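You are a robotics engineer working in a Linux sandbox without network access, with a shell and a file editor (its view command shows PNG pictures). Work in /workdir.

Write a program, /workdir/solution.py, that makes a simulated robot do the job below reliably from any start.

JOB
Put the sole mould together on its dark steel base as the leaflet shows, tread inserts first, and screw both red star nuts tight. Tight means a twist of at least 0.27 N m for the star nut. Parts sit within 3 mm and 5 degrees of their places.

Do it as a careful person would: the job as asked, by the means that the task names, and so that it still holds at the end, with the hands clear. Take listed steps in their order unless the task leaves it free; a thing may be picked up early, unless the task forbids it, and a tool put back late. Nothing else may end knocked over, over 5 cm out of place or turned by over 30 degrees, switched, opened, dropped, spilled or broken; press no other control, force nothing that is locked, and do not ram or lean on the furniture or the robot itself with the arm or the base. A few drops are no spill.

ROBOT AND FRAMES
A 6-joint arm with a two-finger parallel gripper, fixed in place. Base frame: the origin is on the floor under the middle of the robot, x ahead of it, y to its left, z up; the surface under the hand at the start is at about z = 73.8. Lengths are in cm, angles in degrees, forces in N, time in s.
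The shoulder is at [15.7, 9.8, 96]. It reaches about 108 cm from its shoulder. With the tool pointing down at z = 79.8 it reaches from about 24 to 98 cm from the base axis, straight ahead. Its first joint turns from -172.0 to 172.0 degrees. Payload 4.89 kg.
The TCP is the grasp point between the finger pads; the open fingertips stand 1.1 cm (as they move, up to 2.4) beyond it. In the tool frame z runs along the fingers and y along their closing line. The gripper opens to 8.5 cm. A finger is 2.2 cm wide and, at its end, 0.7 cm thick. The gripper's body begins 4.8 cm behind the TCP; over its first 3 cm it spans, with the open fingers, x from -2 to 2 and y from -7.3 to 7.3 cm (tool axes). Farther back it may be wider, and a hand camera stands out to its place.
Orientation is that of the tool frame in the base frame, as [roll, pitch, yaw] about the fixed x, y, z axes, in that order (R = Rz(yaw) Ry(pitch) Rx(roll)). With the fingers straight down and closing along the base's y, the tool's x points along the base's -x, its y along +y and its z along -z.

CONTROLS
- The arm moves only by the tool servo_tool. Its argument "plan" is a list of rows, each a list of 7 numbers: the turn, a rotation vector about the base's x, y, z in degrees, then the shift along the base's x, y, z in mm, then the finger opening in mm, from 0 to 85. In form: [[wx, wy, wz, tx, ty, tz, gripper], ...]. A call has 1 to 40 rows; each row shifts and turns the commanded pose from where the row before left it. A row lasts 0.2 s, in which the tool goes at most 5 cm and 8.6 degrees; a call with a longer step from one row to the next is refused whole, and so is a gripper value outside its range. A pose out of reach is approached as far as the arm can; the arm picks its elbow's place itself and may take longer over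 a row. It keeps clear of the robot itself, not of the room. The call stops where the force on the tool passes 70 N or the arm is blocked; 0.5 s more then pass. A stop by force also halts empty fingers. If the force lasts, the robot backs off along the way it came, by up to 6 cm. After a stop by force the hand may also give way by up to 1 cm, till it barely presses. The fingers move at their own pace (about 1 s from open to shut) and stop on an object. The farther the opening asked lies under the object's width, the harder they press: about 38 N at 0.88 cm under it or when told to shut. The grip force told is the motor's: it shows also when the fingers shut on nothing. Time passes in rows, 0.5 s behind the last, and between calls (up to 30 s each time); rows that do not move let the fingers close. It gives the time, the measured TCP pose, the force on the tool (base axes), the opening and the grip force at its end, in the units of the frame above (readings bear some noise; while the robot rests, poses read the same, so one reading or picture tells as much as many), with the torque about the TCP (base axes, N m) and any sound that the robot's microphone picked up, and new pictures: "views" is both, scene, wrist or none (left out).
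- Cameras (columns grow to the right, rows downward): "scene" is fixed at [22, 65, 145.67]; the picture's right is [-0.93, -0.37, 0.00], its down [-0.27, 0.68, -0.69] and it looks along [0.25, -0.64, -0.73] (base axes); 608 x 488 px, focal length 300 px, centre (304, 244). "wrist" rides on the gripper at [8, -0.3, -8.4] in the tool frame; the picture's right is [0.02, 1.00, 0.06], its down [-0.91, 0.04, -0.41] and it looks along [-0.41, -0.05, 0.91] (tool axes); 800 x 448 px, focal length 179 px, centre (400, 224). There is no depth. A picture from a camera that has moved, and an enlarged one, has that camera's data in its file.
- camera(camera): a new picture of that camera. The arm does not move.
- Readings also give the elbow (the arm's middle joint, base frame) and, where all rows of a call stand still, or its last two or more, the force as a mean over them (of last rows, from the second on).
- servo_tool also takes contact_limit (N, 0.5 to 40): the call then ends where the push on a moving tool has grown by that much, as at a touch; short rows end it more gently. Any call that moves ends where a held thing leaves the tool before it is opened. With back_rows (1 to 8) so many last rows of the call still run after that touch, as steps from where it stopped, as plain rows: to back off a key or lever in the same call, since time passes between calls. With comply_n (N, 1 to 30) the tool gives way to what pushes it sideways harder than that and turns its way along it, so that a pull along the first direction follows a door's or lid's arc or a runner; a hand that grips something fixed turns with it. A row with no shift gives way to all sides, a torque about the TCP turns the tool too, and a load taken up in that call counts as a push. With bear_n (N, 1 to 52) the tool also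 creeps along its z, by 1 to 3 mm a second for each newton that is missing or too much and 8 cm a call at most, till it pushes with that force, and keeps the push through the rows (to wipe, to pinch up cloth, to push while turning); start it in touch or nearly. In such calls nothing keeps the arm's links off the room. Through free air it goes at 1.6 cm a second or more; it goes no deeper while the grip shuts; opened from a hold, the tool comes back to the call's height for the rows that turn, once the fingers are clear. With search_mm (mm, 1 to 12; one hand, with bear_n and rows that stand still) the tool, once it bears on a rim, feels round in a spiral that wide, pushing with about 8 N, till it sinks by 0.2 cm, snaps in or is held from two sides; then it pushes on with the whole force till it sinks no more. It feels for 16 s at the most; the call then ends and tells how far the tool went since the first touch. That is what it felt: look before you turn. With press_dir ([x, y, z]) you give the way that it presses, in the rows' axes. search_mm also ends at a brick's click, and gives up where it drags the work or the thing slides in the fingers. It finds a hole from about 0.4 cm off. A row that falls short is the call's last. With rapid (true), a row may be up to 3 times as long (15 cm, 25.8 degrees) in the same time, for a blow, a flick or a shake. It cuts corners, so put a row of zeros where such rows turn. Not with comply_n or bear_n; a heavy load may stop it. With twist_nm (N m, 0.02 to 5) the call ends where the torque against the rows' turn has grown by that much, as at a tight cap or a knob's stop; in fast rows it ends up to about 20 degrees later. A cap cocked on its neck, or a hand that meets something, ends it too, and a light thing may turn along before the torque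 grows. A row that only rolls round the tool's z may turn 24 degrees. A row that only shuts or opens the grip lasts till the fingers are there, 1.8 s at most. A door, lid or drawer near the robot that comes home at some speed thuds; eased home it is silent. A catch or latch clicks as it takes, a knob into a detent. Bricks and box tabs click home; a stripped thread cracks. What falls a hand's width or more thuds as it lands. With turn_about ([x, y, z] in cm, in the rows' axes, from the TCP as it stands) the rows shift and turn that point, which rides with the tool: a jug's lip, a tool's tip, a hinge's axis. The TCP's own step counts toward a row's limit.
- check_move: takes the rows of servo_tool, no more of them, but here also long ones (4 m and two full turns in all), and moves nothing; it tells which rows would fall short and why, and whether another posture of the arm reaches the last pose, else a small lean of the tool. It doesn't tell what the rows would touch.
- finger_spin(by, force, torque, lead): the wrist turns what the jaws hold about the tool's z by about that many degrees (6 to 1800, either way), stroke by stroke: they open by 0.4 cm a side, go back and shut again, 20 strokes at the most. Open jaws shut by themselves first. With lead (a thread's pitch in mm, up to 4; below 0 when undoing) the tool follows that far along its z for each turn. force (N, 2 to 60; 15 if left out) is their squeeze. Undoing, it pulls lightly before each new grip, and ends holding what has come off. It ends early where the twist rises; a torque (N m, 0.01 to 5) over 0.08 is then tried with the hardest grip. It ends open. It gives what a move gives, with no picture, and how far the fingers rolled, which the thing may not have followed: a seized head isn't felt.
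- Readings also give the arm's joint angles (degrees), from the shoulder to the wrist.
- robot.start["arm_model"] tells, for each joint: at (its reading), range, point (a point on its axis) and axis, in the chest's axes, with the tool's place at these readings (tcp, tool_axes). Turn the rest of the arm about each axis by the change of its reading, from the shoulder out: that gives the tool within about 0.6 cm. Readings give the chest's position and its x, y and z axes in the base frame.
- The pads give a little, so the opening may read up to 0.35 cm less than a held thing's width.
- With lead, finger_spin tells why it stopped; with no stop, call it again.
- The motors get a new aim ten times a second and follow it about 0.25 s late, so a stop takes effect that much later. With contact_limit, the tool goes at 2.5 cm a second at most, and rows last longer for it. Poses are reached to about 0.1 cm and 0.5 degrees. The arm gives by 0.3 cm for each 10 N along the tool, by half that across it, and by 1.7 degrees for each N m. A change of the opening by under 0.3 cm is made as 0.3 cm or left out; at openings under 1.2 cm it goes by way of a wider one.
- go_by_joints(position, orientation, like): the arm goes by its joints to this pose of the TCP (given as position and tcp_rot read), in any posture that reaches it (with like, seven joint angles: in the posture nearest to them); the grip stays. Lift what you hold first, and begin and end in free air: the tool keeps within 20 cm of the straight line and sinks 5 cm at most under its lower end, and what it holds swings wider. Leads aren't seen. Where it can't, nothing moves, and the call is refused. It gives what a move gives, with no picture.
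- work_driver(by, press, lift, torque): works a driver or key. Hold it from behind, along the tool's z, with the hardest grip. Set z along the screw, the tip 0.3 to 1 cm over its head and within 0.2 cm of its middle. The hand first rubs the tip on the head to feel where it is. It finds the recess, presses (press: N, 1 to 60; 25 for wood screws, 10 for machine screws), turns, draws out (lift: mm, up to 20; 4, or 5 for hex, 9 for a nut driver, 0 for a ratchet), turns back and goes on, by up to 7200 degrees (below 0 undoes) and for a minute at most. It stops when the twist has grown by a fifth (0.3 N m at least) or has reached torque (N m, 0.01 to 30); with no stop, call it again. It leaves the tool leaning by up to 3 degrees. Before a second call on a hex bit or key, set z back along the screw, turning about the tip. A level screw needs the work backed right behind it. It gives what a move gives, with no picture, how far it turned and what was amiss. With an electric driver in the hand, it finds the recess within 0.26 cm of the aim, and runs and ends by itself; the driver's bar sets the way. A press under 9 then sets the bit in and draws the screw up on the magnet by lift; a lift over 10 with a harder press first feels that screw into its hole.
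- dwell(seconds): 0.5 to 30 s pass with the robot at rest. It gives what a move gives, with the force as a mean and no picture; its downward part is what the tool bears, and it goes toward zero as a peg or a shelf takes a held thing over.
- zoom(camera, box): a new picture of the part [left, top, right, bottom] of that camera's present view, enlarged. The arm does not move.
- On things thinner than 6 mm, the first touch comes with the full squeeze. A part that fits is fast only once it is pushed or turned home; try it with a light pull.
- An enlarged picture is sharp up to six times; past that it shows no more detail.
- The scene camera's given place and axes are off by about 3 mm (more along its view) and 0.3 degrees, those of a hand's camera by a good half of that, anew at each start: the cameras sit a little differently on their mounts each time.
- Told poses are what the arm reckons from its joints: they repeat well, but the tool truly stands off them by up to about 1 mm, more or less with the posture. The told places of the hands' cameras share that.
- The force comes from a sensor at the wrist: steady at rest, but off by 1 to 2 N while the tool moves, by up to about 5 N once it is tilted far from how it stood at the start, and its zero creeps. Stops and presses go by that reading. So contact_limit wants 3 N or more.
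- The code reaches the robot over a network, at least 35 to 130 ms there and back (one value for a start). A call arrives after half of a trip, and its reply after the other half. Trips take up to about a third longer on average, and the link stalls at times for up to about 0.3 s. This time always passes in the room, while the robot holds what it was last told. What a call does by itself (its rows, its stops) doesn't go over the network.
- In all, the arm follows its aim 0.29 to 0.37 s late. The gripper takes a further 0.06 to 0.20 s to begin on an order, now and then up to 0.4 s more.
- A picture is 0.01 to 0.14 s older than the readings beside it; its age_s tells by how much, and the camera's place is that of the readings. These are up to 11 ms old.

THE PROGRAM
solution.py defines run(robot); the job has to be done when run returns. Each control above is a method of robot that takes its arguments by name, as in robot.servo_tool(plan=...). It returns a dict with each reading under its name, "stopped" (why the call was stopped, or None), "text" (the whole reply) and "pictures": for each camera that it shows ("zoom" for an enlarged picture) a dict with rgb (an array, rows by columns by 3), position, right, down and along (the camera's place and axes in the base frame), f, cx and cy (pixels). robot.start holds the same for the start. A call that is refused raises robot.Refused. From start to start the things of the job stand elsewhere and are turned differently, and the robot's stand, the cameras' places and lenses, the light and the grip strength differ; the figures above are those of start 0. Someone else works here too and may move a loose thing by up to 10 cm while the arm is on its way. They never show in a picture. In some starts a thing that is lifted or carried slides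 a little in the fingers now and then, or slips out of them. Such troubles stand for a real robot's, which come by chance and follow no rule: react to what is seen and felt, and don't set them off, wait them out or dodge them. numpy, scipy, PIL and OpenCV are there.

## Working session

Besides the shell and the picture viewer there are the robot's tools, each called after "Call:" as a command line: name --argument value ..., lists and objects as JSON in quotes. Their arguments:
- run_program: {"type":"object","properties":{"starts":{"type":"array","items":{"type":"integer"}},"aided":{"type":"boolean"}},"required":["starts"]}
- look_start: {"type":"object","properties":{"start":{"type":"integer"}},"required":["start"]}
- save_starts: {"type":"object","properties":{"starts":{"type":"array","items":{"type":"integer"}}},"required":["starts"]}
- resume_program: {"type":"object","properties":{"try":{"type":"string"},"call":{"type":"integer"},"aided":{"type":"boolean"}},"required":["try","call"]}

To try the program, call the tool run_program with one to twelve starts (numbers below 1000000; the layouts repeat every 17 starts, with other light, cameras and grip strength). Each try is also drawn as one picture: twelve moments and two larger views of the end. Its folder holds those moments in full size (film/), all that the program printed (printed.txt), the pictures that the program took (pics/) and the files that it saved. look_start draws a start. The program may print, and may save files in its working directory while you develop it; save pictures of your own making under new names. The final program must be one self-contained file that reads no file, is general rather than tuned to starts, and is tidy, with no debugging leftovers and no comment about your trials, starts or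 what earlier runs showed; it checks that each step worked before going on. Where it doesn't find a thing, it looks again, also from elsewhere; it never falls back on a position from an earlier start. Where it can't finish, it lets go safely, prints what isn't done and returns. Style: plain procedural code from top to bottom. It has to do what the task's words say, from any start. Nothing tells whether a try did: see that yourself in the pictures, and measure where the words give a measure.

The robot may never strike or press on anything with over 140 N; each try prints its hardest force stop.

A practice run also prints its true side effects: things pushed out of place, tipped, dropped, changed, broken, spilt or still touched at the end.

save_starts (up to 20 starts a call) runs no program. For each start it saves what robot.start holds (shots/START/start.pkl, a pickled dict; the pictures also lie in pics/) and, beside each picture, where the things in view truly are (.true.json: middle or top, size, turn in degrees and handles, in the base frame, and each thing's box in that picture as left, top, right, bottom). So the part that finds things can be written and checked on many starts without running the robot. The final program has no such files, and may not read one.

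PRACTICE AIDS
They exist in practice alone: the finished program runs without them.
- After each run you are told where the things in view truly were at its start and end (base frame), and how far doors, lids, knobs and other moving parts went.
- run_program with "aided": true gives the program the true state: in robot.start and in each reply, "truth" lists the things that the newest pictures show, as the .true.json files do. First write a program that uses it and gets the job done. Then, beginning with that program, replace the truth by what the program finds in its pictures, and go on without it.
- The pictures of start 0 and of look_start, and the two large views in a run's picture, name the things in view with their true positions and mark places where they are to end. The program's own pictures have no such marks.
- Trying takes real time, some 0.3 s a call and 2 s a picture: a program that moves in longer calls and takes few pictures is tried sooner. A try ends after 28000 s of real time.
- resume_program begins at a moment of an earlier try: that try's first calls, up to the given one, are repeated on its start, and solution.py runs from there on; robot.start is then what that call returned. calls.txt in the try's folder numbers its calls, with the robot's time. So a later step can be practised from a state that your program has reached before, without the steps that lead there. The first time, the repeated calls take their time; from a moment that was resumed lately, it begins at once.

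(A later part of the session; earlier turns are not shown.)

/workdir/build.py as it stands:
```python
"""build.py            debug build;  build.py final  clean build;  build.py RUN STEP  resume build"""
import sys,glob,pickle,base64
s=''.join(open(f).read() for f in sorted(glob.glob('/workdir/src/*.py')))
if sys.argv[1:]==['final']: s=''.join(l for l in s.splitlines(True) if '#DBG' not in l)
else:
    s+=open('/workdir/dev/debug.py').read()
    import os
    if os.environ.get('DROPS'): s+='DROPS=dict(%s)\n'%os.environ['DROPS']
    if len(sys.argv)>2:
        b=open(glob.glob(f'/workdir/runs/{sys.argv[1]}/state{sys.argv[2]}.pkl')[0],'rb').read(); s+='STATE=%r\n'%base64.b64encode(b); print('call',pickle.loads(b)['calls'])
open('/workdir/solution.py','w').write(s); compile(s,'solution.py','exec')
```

```bash
cd /workdir && cat src/70_act.py src/80_run.py
```

```text
# ---------------------------------------------------------------- handling parts

PITCH = 1.5      # of the studs' thread
TORQUE = 0.42    # N m; a star nut is tight from 0.27 on
DRAGS = 5        # how often a part is slid along before an awkward grip is accepted


def approach(part, goal, width):
    """Go over a tool pose on the part, and take a last look: gives the corrected pose."""
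    travel(within_reach(raised(goal, 60)))
    set_grip(max(width, 50))
    before = put(part, part.pose)
    scan = look_at(centre(part), part.shape.radius + 35)
    review(scan)
    shift = centre(part) - centre(before)
    print('  close look', round(part.score, 2), shift, turn_between(before.pose, part.pose)); shot('pick', scan.views, [part])  #DBG
    if part.score < min(0.65, before.score - 0.15) or distance_to(part, before.pose) > 4:
        raise Trouble("it is no longer where it was")
    goal = (part.pose @ inverse(before.pose) if part.shape.period else pose(*shift)) @ goal
    set_grip(width)
    settle(raised(goal, 22), 0.6)
    return goal


def grip(part, way):
    """Close the fingers on the part in the planned way."""
    width = min(85, way.width + 2 * way.gap)
    part.failed_grips.append(way.pick)    # until the part has been put down
    goal = approach(part, way.pick, width)
    if not move(raised(arm.aim, -22), step=4, contact_limit=6) and arm.at[2, 3] > goal[2, 3] + 2:
        part.score = 0.0
        raise Trouble("the fingers met something on the way down")
    print('  at pick', (inverse(goal) @ arm.at)[:3, 3], turn_between(goal, arm.at), arm.reply['contact_force'])  #DBG
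    set_grip(way.width - 10)
    print('  gripped', round(opening(), 1), 'of', round(way.width, 1), arm.reply['grip_force'], arm.reply['contact_force'])  #DBG
    if not holding() or opening() > way.width + 6:
        part.score = 0.0
        set_grip(width)
        raise Trouble("the fingers did not close on it")
    arm.held, arm.hold = part, pose(*(inverse(arm.at) @ goal)[:3, 3] * (1, 0, 1)) @ way.hold


def let_go(gap=3):
    """Open the fingers by this gap a side, and lift them off the held part."""
    arm.held.pose, arm.held = arm.at @ arm.hold, None
    set_grip(opening() + 2 * gap + 1)
    move(raised(arm.aim, 10), within_reach(raised(arm.aim, 50)), step=20, rest=3)


def check_hold():
    """See how the held part sits between the fingers."""
    if not holding():
        raise Trouble("it slipped out of the fingers")
    part = put(arm.held, arm.at @ arm.hold)
    points = apply(part.pose, part.shape.points)
    view = look(points + 8 * unit(points - centre(part)))
    stray = (3, 0.5, 2, 0.5, 10, 3 if part.shape.period else 0.5)
    best = fit(part, [view], stray, frame=arm.at)
    if best.score < 0.75:
        tips = arm.at @ pose(z=fingertip(opening()) - 4)
        for x, z, pitch in product((-4, 0, 4), (-3, 0, 3, 6), (-30, -15, -6, 0, 6, 15, 30)):
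            guess = put(part, tips @ pose(x, 0, z, 0, pitch) @ inverse(tips) @ part.pose)
            guess = fit(guess, [view], stray, frame=arm.at)
            guess.score -= 0.1
            best = max(best, guess, key=lambda thing: thing.score)
    print('  hold', round(best.score, 2), (centre(best) - centre(part)) @ arm.at[:3, :3], turn_between(part.pose, best.pose) @ arm.at[:3, :3], round(opening(), 1)); shot('hold', [view], [best])  #DBG
    if best.score < 0.3:
        raise Trouble("it is not seen between the fingers")
    arm.hold = inverse(arm.at) @ best.pose


def tool_for(goal):
    """The tool pose that puts the held part at the goal."""
    if not arm.held.shape.period:
        goal = goal @ pose(yaw=turn_between(goal, arm.at @ arm.hold) @ goal[:3, 2])
    return goal @ inverse(arm.hold)


def lower_to(height):
    """Lower the tool gently to this height. False if the held part sticks before that."""
    move(raised(arm.aim, height - 0.5 - arm.at[2, 3]), step=2, contact_limit=7)
    print('  down', arm.at[:2, 3], round(arm.at[2, 3] - height, 1), arm.reply['contact_force'], arm.reply['ft_torque'], str(arm.reply['stopped'])[:40], arm.reply['time'])  #DBG
    if not holding():
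        raise Trouble("it slipped out of the fingers")
    return arm.at[2, 3] < height + 1


def twist_in(height):
    """Turn a round part that sticks to and fro, until the tool gets down to this height."""
    axis, room = arm.aim @ arm.hold, obstacles(arm.held)
    for yaw in (25, -25, 45, -45):
        turned = axis @ pose(yaw=yaw) @ inverse(arm.hold)
        if stance(raised(turned, height - turned[2, 3]), opening(), room)[0] < np.inf:
            print('  twist', yaw)  #DBG
            move(raised(turned, arm.aim[2, 3] - turned[2, 3]), contact_limit=15)
            if lower_to(height):
                return True
    return False


def insert(way):
    """Lower the held part into its seat, or onto the table."""
    target, depth = way.target, way.target.how.depth
    for attempt in range(4):
        check_hold()
        goal = tool_for(way.goal)
        tips = apply(goal, finger_points(round(way.width)))[:, 2].min()
        drop = max(way.drop, target.how.hover, target.floor + 1 - tips)
        askew = tilt_of(arm.hold) < 177 or abs(arm.hold[0, 3]) > 1.8
        if drop > target.how.drop + 2 or tilt_of(goal) < 120 or target.screwed and askew:
            raise Trouble("it has shifted too far in the fingers")
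        rim, end = goal[2, 3] + depth, goal[2, 3] + drop
        if not depth:
            settle(raised(goal, drop + 7), 1)
            lower_to(end - 1)
            return
        settle(raised(goal, max(depth, drop) + 2.5), 0.3)
        print('  over', goal[:2, 3], (arm.at - goal)[:3, 3], turn_between(goal, arm.at), 'drop', round(drop, 1), arm.reply['contact_force'], arm.reply['time'])  #DBG
        if lower_to(end):
            return
        if arm.at[2, 3] > rim - 0.7 or target.screwed or attempt:
            bear(10, search_mm=2)
            print('  search', (arm.at - goal)[:3, 3], arm.reply['contact_force'], arm.reply['ft_torque'], arm.reply['time'], extra())  #DBG
            if target.screwed or lower_to(end):
                return
        if not arm.held.shape.period and arm.at[2, 3] < rim and twist_in(end):
            return
        if arm.at[2, 3] < rim - depth / 2:
            return    # far enough in to drop home once it is let go
        move(raised(arm.aim, rim + 10 - arm.at[2, 3]), step=6, rest=3)
    raise Trouble("it does not go into its seat")


def set_down(way):
    """After a mishap, put what is still held back where it was taken, and open the fingers."""
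    print('  set down', holding(), opening(), arm.at[:3, 3], arm.reply['time'], CALLS[0])  #DBG
    arm.held.score = 0.0
    if holding():
        miss = centre(put(arm.held, way.start)) - centre(put(arm.held, way.pick @ arm.hold))
        with suppress(Trouble):
            travel(raised(way.pick, 35))
            settle(pose(*miss[:2], 35) @ way.pick, 0.4)
    if holding():
        move(raised(arm.aim, bench.level - arm.aim[2, 3]), step=3, contact_limit=6)
    let_go()


def spin(angle, **options):
    """Screw the nut under the hand down by this angle. False if it stiffened before that."""
    while angle > 30:
        reply = note(arm.robot.finger_spin(by=min(angle, 1800), lead=PITCH, **options))
        print('  spin', arm.at[2, 3] - arm.aim[2, 3], reply['time'], opening(), reply['ft_torque'], extra())  #DBG
        arm.aim, arm.grip = arm.at.copy(), opening()
        if reply["stopped"]:
            return False
        angle -= max(30, reply["fingers rolled"])
    return True


def check_place(part, goal):
    """See whether the part that was just let go lies at the goal; else look closer."""
    views = look_at(centre(put(part, goal)), part.shape.radius + 15).views
    yaws = range(0, 60, 10) if part.kind == "star nut" else [0]
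    guesses = [put(part, goal @ pose(yaw=yaw)) for yaw in yaws]
    fits = [fit(guess, views, (3, 3, 0.01, 0.01, 0.01, 5), neighbours(guess)) for guess in guesses]
    seen = max(fits, key=lambda thing: thing.score)
    print('  after', round(seen.score, 2), centre(seen) - centre(guesses[0]), turn_between(goal, seen.pose)); shot('after', views, [seen])  #DBG
    part.pose, part.score = seen.pose, seen.score
    if not is_at(part, goal):
        examine(part)


def carry(part, way):
    """Take the part to its target; a star nut is run down to a little short of its seat."""
    print(part.kind, 't', arm.reply['time'], 'calls', CALLS[0], 'at', centre(part), 'tilt', round(tilt_of(part.pose)), 'cost', round(way.cost, 1), 'pick', coordinates(way.pick), 'gaps', way.gap, way.end_gap, 'put', coordinates(way.goal @ inverse(way.hold)), 'depth', way.target.how.depth)  #DBG
    depth = way.target.how.depth
    grip(part, way)
    try:
        x, y, z = centre(part) - centre(put(part, way.goal))
        part_way_in = part.shape.period <= 60 and np.hypot(x, y) < 1.5 and 0 < z < depth - 1
        end = arm.at[2, 3] - z + max(1, way.drop)
        if not (part_way_in and (way.target.screwed or twist_in(end))):
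            if not move(raised(arm.aim, 30), step=5, contact_limit=25):
                raise Trouble("it could not be lifted")
            print('  lifted', round(opening(), 1), arm.reply['contact_force'], arm.reply['ft_torque'])  #DBG
            arm_drop(part, route(raised(way.goal @ inverse(arm.hold), way.target.how.depth + 15)))  #DBG
            travel(raised(way.goal @ inverse(arm.hold), depth + 15))
            insert(way)
    except Trouble:
        set_down(way)
        raise
    if way.target.screwed:
        spin(360 * (depth - 2) / PITCH)
    let_go(min(3, way.end_gap))
    part.failed_grips.clear()
    check_place(part, way.goal)


def drag(part, press, shift):
    """Slide a squat part along the table under the shut fingers."""
    print('drag', part.kind, 't', arm.reply['time'], 'calls', CALLS[0], centre(part), coordinates(press), shift)  #DBG
    press = approach(part, press, 0)
    part.drags, part.score = part.drags + 1, 0.0
    touched = not move(raised(arm.aim, -30), step=4, contact_limit=5)
    print('  touched', touched, (arm.at - press)[:3, 3], arm.reply['contact_force'])  #DBG
    if touched and arm.at[2, 3] < press[2, 3] + 3:
        bear(13, shift, contact_limit=30)
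        part.drags += DRAGS * bool(arm.reply["stopped"])
        print('  dragged', (arm.at - press)[:3, 3], arm.reply['contact_force'], arm.reply['stopped'])  #DBG
        part.pose = pose(*shift) @ part.pose
    move(within_reach(raised(arm.aim, 40)), rest=3)


def move_on(part, seat, tries=3):
    """Make one move that brings the part nearer to its seat (None: aside), or clears its way."""
    near = [t for t in neighbours(part) if t.kind in HANDLING and not t.placed]
    in_the_way = [t for t in near if lies_over(t, part)]
    if not in_the_way:
        way = first_plan(part, seat)
        flat = part.kind in FLAT_KINDS and tilt_of(part.pose) < 3
        awkward = not way or flat and not is_handy(part, way) and part.drags < DRAGS
        if awkward and part.kind in SQUAT_KINDS and stands_plainly(part):
            slide = plan_drag(part, seat)
            if slide:
                return drag(part, *slide)
        if way:
            return carry(part, way)
        in_the_way = [t for t in near if first_plan(part, None, t)] + near
    if not in_the_way or not tries:
        part.score = SEEN
        raise Trouble("there is no room to grip it")
    examine(in_the_way[0])
    if in_the_way[0].score >= SEEN:
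        move_on(in_the_way[0], None, tries - 1)


def install(kind, seat):
    """Get a part of this kind into its seat."""
    for _ in range(16):
        part = locate(kind, seat)
        if is_at(part, seat):
            part.placed = True
            part.pose = part.pose if kind == "star nut" else seat
            return
        try:
            move_on(part, seat)
        except Trouble as trouble:
            print(f"{kind}: {trouble}; trying again")
    raise Trouble(f"the {kind} could not be put in its seat")


def inspect(parts):
    """See whether these placed parts are still in their seats; any that is not is loose again."""
    scan = look_from_two_sides(bench.base.pose[:3, 3], 135, 150)
    for part in parts:
        seat = part.pose
        seen = fit(part, scan.views, (2, 2, 3, 0.1, 0.1, 2), neighbours(part))
        print('  inspect', part.kind, round(seen.score, 2), centre(seen) - centre(part))  #DBG
        if not is_at(seen, seat):
            examine(part)
            part.placed = is_at(part, seat)
    shot('inspect', scan.views, parts)  #DBG
    return all(part.placed for part in parts)


def placed_at(kind, seat):
    """The part that was put in this seat, in a list; empty if there is none."""
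    return [t for t in things_of(kind) if t.placed and distance_to(t, seat) < 20]


def assemble(*kinds):
    """Install these kinds of parts in turn, and see that they have all stayed in their seats."""
    steps = [(kind, seat) for kind in kinds for seat in seats_of(kind)]
    for _ in range(3):
        for kind, seat in steps:
            if not placed_at(kind, seat):
                checkpoint()  #DBG
                install(kind, seat)
        if inspect([part for kind, seat in steps for part in placed_at(kind, seat)]):
            return
    raise Trouble("a part does not stay in its seat")


def tighten(seat):
    """Screw the star nut on this seat tight."""
    nut = placed_at("star nut", seat)[0]
    turn = wrap(heading(nut.pose[:, 0]) - heading(seat[:3, 3]), 60) + heading(seat[:3, 3])
    over = tool(*seat[:2, 3], seat[2, 3] + 9 + fingertip(36), turn)
    travel(raised(over, 25))
    set_grip(50)
    settle(raised(over, 16), 0.3)
    if not move(raised(arm.aim, -16), step=4, contact_limit=8):
        raise Trouble("the fingers met something on the way down to a star nut")
    arm.held, arm.hold = nut, inverse(arm.at) @ nut.pose
    tight = not spin(3000, torque=TORQUE) and "torque asked" in arm.reply["stopped"]
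    let_go()
    check_place(nut, seat)
    nut.placed = is_at(nut, seat)
    return tight and nut.placed


def tighten_both():
    """Tighten the nuts in turn, until each has also held the torque after the other."""
    results = []
    checkpoint()  #DBG
    for seat in seats_of("star nut") * 4:
        if not placed_at("star nut", seat):
            install("star nut", seat)
        results.append(False)
        with suppress(Trouble):
            results[-1] = tighten(seat)
        if results[-3:] == [True] * 3:
            return
    raise Trouble("the star nuts do not come tight")


# ---------------------------------------------------------------- the job

TREAD = ("waist insert", "heel insert", "toe insert", "size slug")
LID = ("top plate", "vent pin", "sprue bush")


def prepare(robot):
    """Calibrate the camera, and find what is on the table."""
    picture = robot.start["pictures"]["wrist"]
    eye.mount, eye.error = inverse(arm.at) @ camera_pose(picture), np.eye(4)
    eye.f, eye.size = picture["f"], np.array(picture["rgb"].shape[1::-1])
    find_base()
    review(survey())
    dump_world()  #DBG


def withdraw():
    """Set down what may still be held, and take the hand clear of the work."""
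    if arm.held:
        move(raised(arm.aim, bench.level - arm.aim[2, 3]), step=3, contact_limit=6)
        let_go()
    move(within_reach(raised(arm.aim, max(0, 950 - arm.aim[2, 3]))), rest=3)


def run(robot):
    """Do the job in the leaflet's order; earlier parts are checked again after each stage."""
    arm.robot = robot
    note(robot.start)
    arm.aim, arm.grip, arm.held = arm.at.copy(), 85.0, None
    bench.base, bench.leaflet, bench.things = None, None, []
    undone = ["tightening the nuts"]
    resume(robot)  #DBG
    try:
        prepare(robot)
        assemble(*TREAD, "guide pin")
        assemble(*TREAD, "guide pin", "orange wall", "green wall")
        assemble(*LID, "collar")
        assemble(*LID, "star nut")
        tighten_both()
        undone = []
        assemble(*LID, "star nut")
        print("The mould is assembled and both star nuts are tight.")
    except Exception as trouble:    # whatever went wrong, the hand still has to let go
        import traceback; print(traceback.format_exc())  #DBG
        parts = [kind for kind in SEATS
                 if sum(t.placed for t in things_of(kind)) < SHAPES[kind].count]
        print(f"Stopped: {trouble}. Not done: {', '.join(parts + undone)}.")
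    with suppress(robot.Refused):
        withdraw()
    finish()  #DBG
```

```bash
cd /workdir && python build.py && cd dev && (nohup python t51.py wall,plate,collar,nut 2 0 1 2 3 4 5 6 7 8 9 10 11 12 13 14 15 16 > /tmp/mc_wall.txt 2>&1 &)
```

```text
(no output)
```

Call:
run_program --starts '[85,103,104,107,112,116]'

```text
start 85: the program ran to its end; ended at 840 s after 277 calls; force stops 4, the hardest at 236 N; side effects: none; picture: runs/036_start85/film.png
truly, at the start (base frame, cm): toe tread insert middle [72.8, 40.5, 74.2], turned -149.0 degrees; waist tread insert middle [55.5, 34.2, 74.2], turned -34.0 degrees; heel tread insert middle [93.9, 25.7, 74.2], turned 10.0 degrees; copper size slug middle [55.4, -8.9, 74.4], turned 26.0 degrees; green dotted mould wall middle [67.2, 22.8, 74.5], turned -115.0 degrees; orange dotted mould wall middle [71.4, -46.2, 74.5], turned 67.0 degrees; mould top plate middle [53.5, -35.8, 75.0], turned 167.0 degrees; guide pin middle [82.7, 34.2, 76.7], turned 174.0 degrees; guide pin middle [82.2, 29.2, 76.7], turned 174.0 degrees; vent pin middle [88.0, 30.6, 74.8], turned -90.0 degrees; sprue bush middle [92.6, 39.8, 75.4], turned -55.0 degrees; clamp collar middle [49.0, 0.8, 74.2], turned 75.0 degrees; guide pin middle [81.2, -30.0, 76.7], turned 174.0 degrees; guide pin middle [80.7, -34.9, 76.7], turned 174.0 degrees; clamp collar middle [90.0, 35.9, 74.2], turned -80.0 degrees; star nut middle [74.4, 10.5, 74.8], turned 82.0 degrees
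truly, at the end (base frame, cm): toe tread insert middle [72.8, 40.5, 74.2], turned -149.0 degrees; heel tread insert middle [93.3, 25.2, 74.2], turned -6.0 degrees; green dotted mould wall middle [67.2, 22.8, 74.5], turned -115.0 degrees; orange dotted mould wall middle [71.4, -46.2, 74.5], turned 67.0 degrees; mould top plate middle [53.5, -35.8, 75.0], turned 167.0 degrees; guide pin middle [82.7, 34.2, 76.7], turned 174.0 degrees; guide pin middle [82.2, 29.2, 76.7], turned 174.0 degrees; vent pin middle [88.0, 30.6, 74.8], turned -90.0 degrees; sprue bush middle [92.6, 39.8, 75.4], turned -55.0 degrees; clamp collar middle [49.0, 0.8, 74.2], turned 75.0 degrees; clamp collar middle [90.0, 35.9, 74.2], turned -80.0 degrees; star nut middle [74.4, 10.5, 74.8], turned 82.0 degrees; mould leaflet middle [91.8, -2.1, 87.0], turned -105.0 degrees
heel insert: the arm was stopped on its way: stopped in row 15: the force on the tool passed its limit at 70 N
heel insert: the arm was stopped on its way: stopped in row 10: the force on the tool passed its limit at 70 N
heel insert: the arm was stopped on its way: stopped in row 9: the force on the tool passed its limit at 236 N
heel insert: the arm was stopped on its way: stopped in row 9: the force on the tool passed its limit at 125 N
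Stopped: the heel insert could not be put in its seat. Not done: heel insert, toe insert, size slug, guide pin
END calls 277 real 905 cpu 398 MB 267

start 103: the program ran to its end; ended at 1405 s after 661 calls; force stops 0; side effects: none; picture: runs/036_start103/film.png
truly, at the start (base frame, cm): toe tread insert middle [63.2, 42.6, 74.3], turned -3.0 degrees; waist tread insert middle [34.8, 1.1, 74.3], turned -81.0 degrees; heel tread insert middle [34.9, -6.0, 74.3], turned -172.0 degrees; copper size slug middle [41.7, 34.7, 74.5], turned -145.0 degrees; green dotted mould wall middle [62.6, -40.3, 74.5], turned -97.0 degrees; orange dotted mould wall middle [64.6, 19.7, 74.5], turned -89.0 degrees; mould top plate middle [39.5, -32.0, 75.0], turned -4.0 degrees; guide pin middle [70.4, 29.8, 76.7], turned -177.0 degrees; guide pin middle [70.6, 24.8, 76.7], turned -177.0 degrees; vent pin middle [58.2, 22.7, 74.8], turned 54.0 degrees; sprue bush middle [55.4, 17.7, 75.4], turned 127.0 degrees; clamp collar middle [70.2, -10.8, 74.3], turned 156.0 degrees; guide pin middle [78.1, -33.9, 76.7], turned -177.0 degrees; guide pin middle [78.4, -38.9, 76.7], turned -177.0 degrees; vent pin middle [74.7, -33.2, 74.8], turned 119.0 degrees; clamp collar middle [79.1, 31.9, 74.3], turned -63.0 degrees
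truly, at the end (base frame, cm): green dotted mould wall middle [54.8, -10.4, 76.9], turned -87.0 degrees; orange dotted mould wall middle [60.5, -10.2, 76.9], turned -88.0 degrees; mould top plate middle [57.6, -10.4, 78.8], turned -88.0 degrees; guide pin middle [52.9, -3.5, 76.9], turned 138.0 degrees; guide pin middle [61.7, -3.2, 76.9], turned 169.0 degrees; vent pin middle [57.4, -5.1, 78.6], turned -37.0 degrees; sprue bush middle [57.6, -10.3, 79.5], turned 124.0 degrees; guide pin middle [62.3, -17.2, 76.9], turned 169.0 degrees; guide pin middle [53.5, -17.5, 76.9], turned -178.0 degrees; vent pin middle [57.8, -15.5, 78.6], turned 48.0 degrees; clamp collar middle [58.2, -21.4, 78.9], turned -115.0 degrees; star nut middle [58.1, -21.4, 80.4], turned 155.0 degrees; star nut middle [57.1, 0.8, 80.4], turned -97.0 degrees; mould leaflet middle [87.7, -8.3, 87.1], turned -91.0 degrees
size slug: the fingers did not close on it; trying again
The mould is assembled and both star nuts are tight.
END calls 661 real 1157 cpu 107 MB 270

start 104: the program ran to its end; ended at 1255 s after 582 calls; force stops 0; side effects: none; picture: runs/036_start104/film.png
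truly, at the start (base frame, cm): toe tread insert middle [35.7, 2.2, 74.9], turned 77.0 degrees; waist tread insert middle [34.9, -12.6, 74.9], turned 132.0 degrees; heel tread insert middle [77.2, 27.9, 74.9], turned 148.0 degrees; copper size slug middle [69.4, -34.7, 75.1], turned 62.0 degrees; green dotted mould wall middle [72.9, -62.2, 75.1], turned 166.0 degrees; orange dotted mould wall middle [68.7, -12.8, 75.1], turned -98.0 degrees; mould top plate middle [42.2, -50.3, 75.6], turned 180.0 degrees; guide pin middle [69.6, 23.4, 77.3], turned 179.0 degrees; guide pin middle [69.5, 18.4, 77.3], turned 179.0 degrees; vent pin middle [77.5, 8.3, 75.4], turned 110.0 degrees; sprue bush middle [58.0, 31.2, 76.0], turned 26.0 degrees; clamp collar middle [59.1, -31.9, 74.9], turned -82.0 degrees; guide pin middle [73.5, -40.6, 77.3], turned 179.0 degrees; guide pin middle [73.5, -45.6, 77.3], turned 179.0 degrees; vent pin middle [66.6, -32.1, 75.4], turned 23.0 degrees; clamp collar middle [63.5, 27.9, 74.9], turned 24.0 degrees
truly, at the end (base frame, cm): green dotted mould wall middle [51.6, -15.7, 77.5], turned -91.0 degrees; orange dotted mould wall middle [57.2, -15.8, 77.5], turned -91.0 degrees; mould top plate middle [54.4, -15.7, 79.4], turned 88.0 degrees; guide pin middle [50.1, -8.7, 77.5], turned 134.0 degrees; guide pin middle [58.9, -8.9, 77.5], turned 149.0 degrees; vent pin middle [54.3, -20.9, 79.2], turned 33.0 degrees; sprue bush middle [54.5, -15.7, 80.1], turned -45.0 degrees; guide pin middle [58.7, -22.9, 77.5], turned -166.0 degrees; guide pin middle [49.9, -22.7, 77.5], turned 179.0 degrees; vent pin middle [54.6, -10.5, 79.2], turned -9.0 degrees; clamp collar middle [54.3, -26.9, 79.5], turned -33.0 degrees; star nut middle [54.6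, -4.7, 80.9], turned 115.0 degrees; star nut middle [54.3, -26.9, 81.0], turned 48.0 degrees; mould leaflet middle [86.6, -19.2, 87.7], turned -91.0 degrees
The mould is assembled and both star nuts are tight.
END calls 582 real 1125 cpu 102 MB 266

start 107: the program ran to its end; ended at 1334 s after 564 calls; force stops 0; side effects: none; picture: runs/036_start107/film.png
truly, at the start (base frame, cm): toe tread insert middle [69.5, 10.5, 73.5], turned -149.0 degrees; waist tread insert middle [45.3, 10.6, 73.5], turned 42.0 degrees; heel tread insert middle [49.3, 44.1, 73.5], turned -136.0 degrees; copper size slug middle [69.2, 42.9, 73.7], turned 130.0 degrees; green dotted mould wall middle [71.9, -41.3, 73.8], turned 60.0 degrees; orange dotted mould wall middle [51.8, 22.0, 73.8], turned 5.0 degrees; mould top plate middle [52.0, -48.8, 74.3], turned 87.0 degrees; guide pin middle [81.5, 33.5, 76.0], turned 178.0 degrees; guide pin middle [81.3, 28.5, 76.0], turned 178.0 degrees; vent pin middle [72.0, 46.0, 74.1], turned -104.0 degrees; sprue bush middle [80.1, -6.9, 74.7], turned -107.0 degrees; clamp collar middle [87.7, 22.2, 73.5], turned -173.0 degrees; guide pin middle [83.9, -30.6, 76.0], turned 178.0 degrees; guide pin middle [83.7, -35.6, 76.0], turned 178.0 degrees; vent pin middle [54.3, -28.3, 74.1], turned 150.0 degrees; clamp collar middle [44.9, -9.0, 73.5], turned -77.0 degrees
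truly, at the end (base frame, cm): green dotted mould wall middle [62.6, -5.2, 76.2], turned -92.0 degrees; orange dotted mould wall middle [68.3, -5.4, 76.2], turned -92.0 degrees; mould top plate middle [65.3, -5.3, 78.1], turned 88.0 degrees; guide pin middle [61.3, 1.8, 76.2], turned 147.0 degrees; guide pin middle [70.1, 1.5, 76.2], turned 148.0 degrees; vent pin middle [65.1, -10.4, 77.9], turned 174.0 degrees; sprue bush middle [65.3, -5.2, 78.8], turned -135.0 degrees; clamp collar middle [65.0, -16.4, 78.1], turned 170.0 degrees; guide pin middle [69.5, -12.5, 76.2], turned -167.0 degrees; guide pin middle [60.7, -12.1, 76.2], turned 178.0 degrees; vent pin middle [65.5, 0.0, 77.9], turned 69.0 degrees; star nut middle [65.0, -16.4, 79.6], turned 157.0 degrees; star nut middle [65.9, 5.8, 79.6], turned 115.0 degrees; mould leaflet middle [95.4, -2.6, 86.4], turned -88.0 degrees
top plate: the arm was stopped on its way: stopped in row 6: the held thing left the tool; the commanded pose 
The mould is assembled and both star nuts are tight.
END calls 564 real 1179 cpu 113 MB 267

start 112: the program ran to its end; ended at 1262 s after 550 calls; force stops 0; side effects: none; picture: runs/036_start112/film.png
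truly, at the start (base frame, cm): toe tread insert middle [49.6, 4.7, 73.5], turned 162.0 degrees; waist tread insert middle [87.7, 51.0, 73.5], turned 40.0 degrees; heel tread insert middle [78.0, 0.0, 73.5], turned 98.0 degrees; copper size slug middle [57.2, 43.5, 73.7], turned -137.0 degrees; green dotted mould wall middle [79.0, -15.4, 73.7], turned 88.0 degrees; orange dotted mould wall middle [49.8, 25.2, 73.7], turned 82.0 degrees; mould top plate middle [50.7, -29.7, 74.2], turned -121.0 degrees; guide pin middle [79.0, 39.4, 75.9], turned -177.0 degrees; vent pin middle [65.5, 27.3, 74.1], turned -163.0 degrees; sprue bush middle [76.7, 10.8, 74.6], turned 73.0 degrees; clamp collar middle [56.0, -5.4, 73.5], turned 68.0 degrees; guide pin middle [86.9, -19.3, 75.9], turned -177.0 degrees; guide pin middle [87.1, -24.3, 75.9], turned -177.0 degrees; vent pin middle [86.0, 4.0, 74.1], turned -176.0 degrees; clamp collar middle [62.9, 25.8, 73.5], turned 142.0 degrees; star nut middle [58.7, 29.7, 74.1], turned -75.0 degrees
truly, at the end (base frame, cm): green dotted mould wall middle [63.4, 4.2, 76.1], turned -87.0 degrees; orange dotted mould wall middle [69.1, 4.4, 76.1], turned -88.0 degrees; mould top plate middle [66.1, 4.2, 78.0], turned -87.0 degrees; guide pin middle [61.5, 11.0, 76.2], turned 167.0 degrees; guide pin middle [70.3, 11.5, 76.2], turned -167.0 degrees; vent pin middle [65.9, 9.5, 77.8], turned 96.0 degrees; sprue bush middle [66.2, 4.3, 78.7], turned 62.0 degrees; clamp collar middle [66.8, -6.9, 78.1], turned 69.0 degrees; guide pin middle [71.0, -2.5, 76.2], turned -162.0 degrees; guide pin middle [62.2, -3.0, 76.1], turned -162.0 degrees; vent pin middle [66.4, -0.9, 77.8], turned 129.0 degrees; star nut middle [65.7, 15.3, 79.6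], turned 4.0 degrees; star nut middle [66.8, -6.9, 79.6], turned -139.0 degrees; mould leaflet middle [97.6, 5.8, 86.3], turned -87.0 degrees
The mould is assembled and both star nuts are tight.
END calls 550 real 1117 cpu 124 MB 268

start 116: the program ran to its end; ended at 1407 s after 668 calls; force stops 0; side effects: none; picture: runs/036_start116/film.png
truly, at the start (base frame, cm): toe tread insert middle [64.9, 42.1, 74.3], turned 88.0 degrees; waist tread insert middle [85.8, 28.4, 74.3], turned -13.0 degrees; heel tread insert middle [72.9, 1.4, 74.3], turned 137.0 degrees; copper size slug middle [43.1, 28.3, 74.5], turned 57.0 degrees; green dotted mould wall middle [41.9, 3.2, 74.6], turned -34.0 degrees; orange dotted mould wall middle [72.7, -43.2, 74.6], turned -111.0 degrees; mould top plate middle [45.5, -20.7, 75.1], turned -4.0 degrees; guide pin middle [73.2, 40.2, 76.8], turned -178.0 degrees; guide pin middle [73.4, 35.2, 76.8], turned -178.0 degrees; vent pin middle [50.4, 8.5, 74.9], turned 83.0 degrees; sprue bush middle [63.9, 36.5, 75.5], turned -3.0 degrees; clamp collar middle [64.6, 21.6, 74.3], turned 46.0 degrees; guide pin middle [80.7, -23.5, 76.8], turned -178.0 degrees; guide pin middle [80.9, -28.5, 76.8], turned -178.0 degrees; clamp collar middle [69.4, 10.2, 74.3], turned 22.0 degrees; star nut middle [75.7, 14.9, 74.9], turned -102.0 degrees
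truly, at the end (base frame, cm): green dotted mould wall middle [57.4, 0.1, 77.0], turned -87.0 degrees; orange dotted mould wall middle [63.2, 0.3, 77.0], turned -88.0 degrees; mould top plate middle [60.2, 0.2, 78.9], turned -88.0 degrees; guide pin middle [55.6, 7.0, 77.0], turned 150.0 degrees; guide pin middle [64.4, 7.3, 77.0], turned 152.0 degrees; vent pin middle [60.4, -5.0, 78.7], turned 102.0 degrees; sprue bush middle [60.2, 0.3, 79.6], turned -30.0 degrees; clamp collar middle [60.8, -10.9, 78.9], turned 0.0 degrees; guide pin middle [64.9, -6.6, 77.0], turned -163.0 degrees; guide pin middle [56.1, -7.0, 77.0], turned -178.0 degrees; vent pin middle [60.0, 5.4, 78.7], turned 174.0 degrees; star nut middle [59.8, 11.3, 80.4], turned 24.0 degrees; star nut middle [60.7, -10.9, 80.4], turned -22.0 degrees; mould leaflet middle [91.6, 1.4, 87.2], turned -88.0 degrees
The mould is assembled and both star nuts are tight.
END calls 668 real 1201 cpu 150 MB 267
```

```bash
cd /workdir && cut -c1-260 runs/036_start85/log.txt | head -90; ls runs/036_start85 | head -60; cat /tmp/mc_wall.txt
```

```text
base 0.7512186629526463 [642.83 -37.02 761.36] -95.71310966374746 [-2.07  0.5  -2.32] [ 0.07  0.01 -0.22]
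  scan c35 [660.   0.] r 460
world 20 leaflet 0.95 missing [] odd [] min score 0.83
== step 0 calls 35 real 129 cpu 33 MB 267
waist insert t 53.4 calls 35 at [555.76 339.6  742.28] tilt 0 cost 7.6 pick [542.62 322.64 759.56  56.48  10.     0.  ] gaps 6 6 put [619.93 -38.79 783.14  -5.71  10.    -0.  ] depth 8
  close look 0.97 [-0.01  0.33 -0.31] [ 0.    0.   -0.05]
  at pick [ 0.2   0.47 -0.12] [0.14 0.03 0.25] [0.4, 0.0, -0.4]
  gripped 58.8 of 58.3 37.4 [0.1, -0.2, -0.1]
  lifted 58.8 [0.1, 0.4, -2.8] [-0.09, 0.03, -0.02]
  hold 0.99 [-0.43 -0.26  0.2 ] [-0.02 -0.43  0.5 ] 58.8
  over [619.5 -38.7] [ 0.2   0.1  10.58] [ 0.1  -0.34 -0.02] drop 0 [1.3, 0.0, -2.1] 105.6
  down [619.1 -38.4] -0.0 [1.1, 0.2, -1.6] [-0.01, 0.17, 0.0] None 107.7
  after 0.98 [-0.49 -0.08 -0.  ] [-0.  -0.   0.1]
  scan c57 [640.57 -42.59] r 71
  examine [(89, 0, 24.0), (89, 0, 24.0), (89, 0, 24.0)]
== step 1 calls 57 real 166 cpu 35 MB 267
drag heel insert t 116.7 calls 57 [941.29 257.12 741.91] [947.99 256.18 771.52  -8.   -10.     0.  ] [ 8.68 49.24  0.  ]
   !! stopped 58 stopped in row 15: the force on the tool passed its limit at 70 N (the readings are from after the stop); the commanded pose is now the measured one
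heel insert: the arm was stopped on its way: stopped in row 15: the force on the tool passed its limit at 70 N (the readings are from after the stop); the commanded pose is now the measured one; trying again
drag heel insert t 142.4 calls 58 [941.29 257.12 741.91] [947.99 256.18 771.52  -8.   -10.     0.  ] [ 8.68 49.24  0.  ]
   !! stopped 59 stopped in row 10: the force on the tool passed its limit at 70 N (the readings are from after the stop); the commanded pose is now the measured one
heel insert: the arm was stopped on its way: stopped in row 10: the force on the tool passed its limit at 70 N (the readings are from after the stop); the commanded pose is now the measured one; trying again
drag heel insert t 164.6 calls 59 [941.29 257.12 741.91] [947.99 256.18 771.52  -8.   -10.     0.  ] [ 8.68 49.24  0.  ]
   !! stopped 60 stopped in row 9: the force on the tool passed its limit at 236 N (the readings are from after the stop); the commanded pose is now the measured one
heel insert: the arm was stopped on its way: stopped in row 9: the force on the tool passed its limit at 236 N (the readings are from after the stop); the commanded pose is now the measured one; trying again
drag heel insert t 186.8 calls 60 [941.29 257.12 741.91] [947.99 256.18 771.52  -8.   -10.     0.  ] [ 8.68 49.24  0.  ]
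   !! stopped 61 stopped in row 9: the force on the tool passed its limit at 125 N (the readings are from after the stop); the commanded pose is now the measured one
heel insert: the arm was stopped on its way: stopped in row 9: the force on the tool passed its limit at 125 N (the readings are from after the stop); the commanded pose is now the measured one; trying again
drag heel insert t 208.4 calls 61 [941.29 257.12 741.91] [947.99 256.18 771.52  -8.   -10.     0.  ] [ 8.68 49.24  0.  ]
  close look 0.98 [ 0.7  -0.2  -0.04] [-0.    0.   -0.49]
  touched True [-0.38 -0.12  0.83] [-0.6, -0.3, 0.9]
  dragged [ 8.92 47.48 -8.27] [-3.4, -5.9, 10.4] None
  scan c75 [950.68 306.16] r 148
  scan c79 [941.89 257.17] r 63
  examine [(99, 0, -0.4), (99, 0, -0.3), (55, 180, -0.3)]
drag heel insert t 260.3 calls 79 [941.93 257.4  741.52] [946.44 256.76 771.61  -8.   -15.     0.  ] [17.1  46.98  0.  ]
  close look 0.96 [ 0.6  -0.02  0.15] [ 0.   -0.   -0.05]
  touched True [ 0.56 -0.14  0.94] [-1.0, -0.5, 1.0]
  dragged [17.16 44.76 -8.06] [-4.7, -5.6, 10.1] None
  scan c92 [959.63 304.36] r 148
  scan c96 [940.77 256.75] r 63
  examine [(97, 0, -0.2), (95, 0, -0.5), (52, 180, -0.1)]
drag heel insert t 314.1 calls 96 [940.1  256.57 741.78] [946.79 255.63 771.38  -8.   -10.     0.  ] [ 8.68 49.24  0.  ]
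  close look 0.96 [ 0.91  0.03 -0.07] [0.   0.   0.37]
  touched True [ 0.59 -0.09  0.69] [0.0, -0.1, 0.5]
  dragged [ 9.09 47.21 -8.21] [-2.2, -5.5, 9.8] None
  scan c111 [949.69 305.83] r 148
  scan c115 [939.95 255.9 ] r 63
  examine [(99, 0, -0.1), (99, 0, -0.1), (55, 180, -0.3)]
drag heel insert t 370.5 calls 115 [940.06 256.07 741.82] [946.76 255.13 771.42  -8.   -10.     0.  ] [ 8.68 49.24  0.  ]
  close look 0.96 [ 0.24  0.12 -0.09] [-0.   -0.    0.16]
  touched True [-0.31  0.74  0.77] [-0.2, -0.4, 1.1]
  dragged [ 8.49 47.14 -8.13] [-2.4, -6.4, 10.0] None
  scan c132 [948.99 305.43] r 148
  scan c136 [939.24 255.64] r 63
  examine [(99, 0, 0.1), (99, 0, -0.3), (55, 180, 0.1)]
drag heel insert t 427.9 calls 136 [939.16 255.9  742.08] [945.85 254.96 771.68  -8.   -10.     0.  ] [ 8.68 49.24  0.  ]
  close look 0.98 [ 0.17 -0.05 -0.33] [-0.    0.    0.32]
  touched True [0.17 0.15 0.75] [0.1, -0.1, 0.7]
  dragged [ 8.97 46.85 -8.35] [-1.2, -6.9, 10.4] None
  scan c151 [948.01 305.09] r 148
  scan c155 [938.52 254.98] r 63
  examine [(99, 0, 0.0), (99, 0, -0.0), (55, 180, -0.1)]
drag heel insert t 482.6 calls 155 [938.58 255.01 742.01] [945.27 254.07 771.61  -8.   -10.     0.  ] [ 8.68 49.24  0.  ]
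  close look 0.96 [ 0.56  0.05 -0.06] [-0.   -0.    0.12]
  touched True [ 0.37 -0.04  0.76] [0.1, -0.5, 0.6]
  dragged [ 9.57 47.26 -8.34] [-0.9, -6.0, 9.8] None
  scan c169 [947.82 304.3 ] r 148
  scan c173 [938.36 254.  ] r 63
  examine [(98, 0, -0.5), (98, 0, -0.1), (55, 180, -0.1)]
drag heel insert t 537.0 calls 173 [938.28 254.11 741.48] [944.97 253.17 771.09  -8.   -10.     0.  ] [17.1  46.98  0.  ]
  close look 0.95 [0.31 0.05 0.1 ] [-0.  -0.   0.1]
  touched True [-0.48 -0.24  1.01] [-0.3, -0.4, 0.4]
  dragged [ 5.92 18.06  0.71] [0.0, 1.4, 2.6] stopped in row 10: the force on the tool changed by as much as was asked; the commanded pose now lies on the row's line, as far along as the tool got
  scan c186 [955.69 301.15] r 148
  scan c190 [938.03 253.95] r 63
  examine [(98, 0, -0.2), (98, 0, -0.0), (55, 180, -0.2)]
drag heel insert t 589.4 calls 190 [938.07 253.96 741.81] [944.76 253.01 771.42  -8.   -10.     0.  ] [17.1  46.98  0.  ]
  close look 0.95 [ 0.22 -0.02 -0.01] [-0.   -0.    0.14]
  touched True [-0.58  0.19  0.69] [-1.0, 0.3, 1.9]
  dragged [16.22 44.79 -8.41] [-3.2, -5.6, 10.3] None
  scan c205 [955.38 300.92] r 148
  scan c209 [937.95 253.65] r 63
  examine [(98, 0, -0.5), (97, 0, -0.1), (55, 180, -0.2)]
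drag heel insert t 644.2 calls 209 [938.   253.73 741.42] [944.7  252.79 771.02  -8.   -10.     0.  ] [17.1  46.98  0.  ]
  close look 0.93 [ 0.54 -0.25  0.2 ] [-0.   -0.    0.06]
  touched True [-0.04  0.56  0.88] [-0.1, -0.3, 1.3]
  dragged [17.46 45.76 -7.92] [-3.7, -6.2, 12.0] None
  scan c222 [955.64 300.46] r 148
  scan c226 [937.17 252.55] r 63
calls.txt
d000_pick_waistinsert.jpg
d000_pick_waistinsert.pkl
d001_hold_waistinsert.jpg
d001_hold_waistinsert.pkl
d002_after_waistinsert.jpg
d002_after_waistinsert.pkl
d003_examine_waistinsert.jpg
d003_examine_waistinsert.pkl
d004_examine_waistinsert.jpg
d004_examine_waistinsert.pkl
d005_pick_heelinsert.jpg
d005_pick_heelinsert.pkl
d006_examine_heelinsert.jpg
d006_examine_heelinsert.pkl
d007_examine_heelinsert.jpg
d007_examine_heelinsert.pkl
d008_pick_heelinsert.jpg
d008_pick_heelinsert.pkl
d009_examine_heelinsert.jpg
d009_examine_heelinsert.pkl
d010_examine_heelinsert.jpg
d010_examine_heelinsert.pkl
d011_pick_heelinsert.jpg
d011_pick_heelinsert.pkl
d012_examine_heelinsert.jpg
d012_examine_heelinsert.pkl
d013_examine_heelinsert.jpg
d013_examine_heelinsert.pkl
d014_pick_heelinsert.jpg
d014_pick_heelinsert.pkl
d015_examine_heelinsert.jpg
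d015_examine_heelinsert.pkl
d016_examine_heelinsert.jpg
d016_examine_heelinsert.pkl
d017_pick_heelinsert.jpg
d017_pick_heelinsert.pkl
d018_examine_heelinsert.jpg
d018_examine_heelinsert.pkl
d019_examine_heelinsert.jpg
d019_examine_heelinsert.pkl
d020_pick_heelinsert.jpg
d020_pick_heelinsert.pkl
d021_examine_heelinsert.jpg
d021_examine_heelinsert.pkl
d022_examine_heelinsert.jpg
d022_examine_heelinsert.pkl
d023_pick_heelinsert.jpg
d023_pick_heelinsert.pkl
d024_examine_heelinsert.jpg
d024_examine_heelinsert.pkl
d025_examine_heelinsert.jpg
d025_examine_heelinsert.pkl
d026_pick_heelinsert.jpg
d026_pick_heelinsert.pkl
d027_examine_heelinsert.jpg
d027_examine_heelinsert.pkl
d028_examine_heelinsert.jpg
d028_examine_heelinsert.pkl
d029_pick_heelinsert.jpg
0 of 170
```

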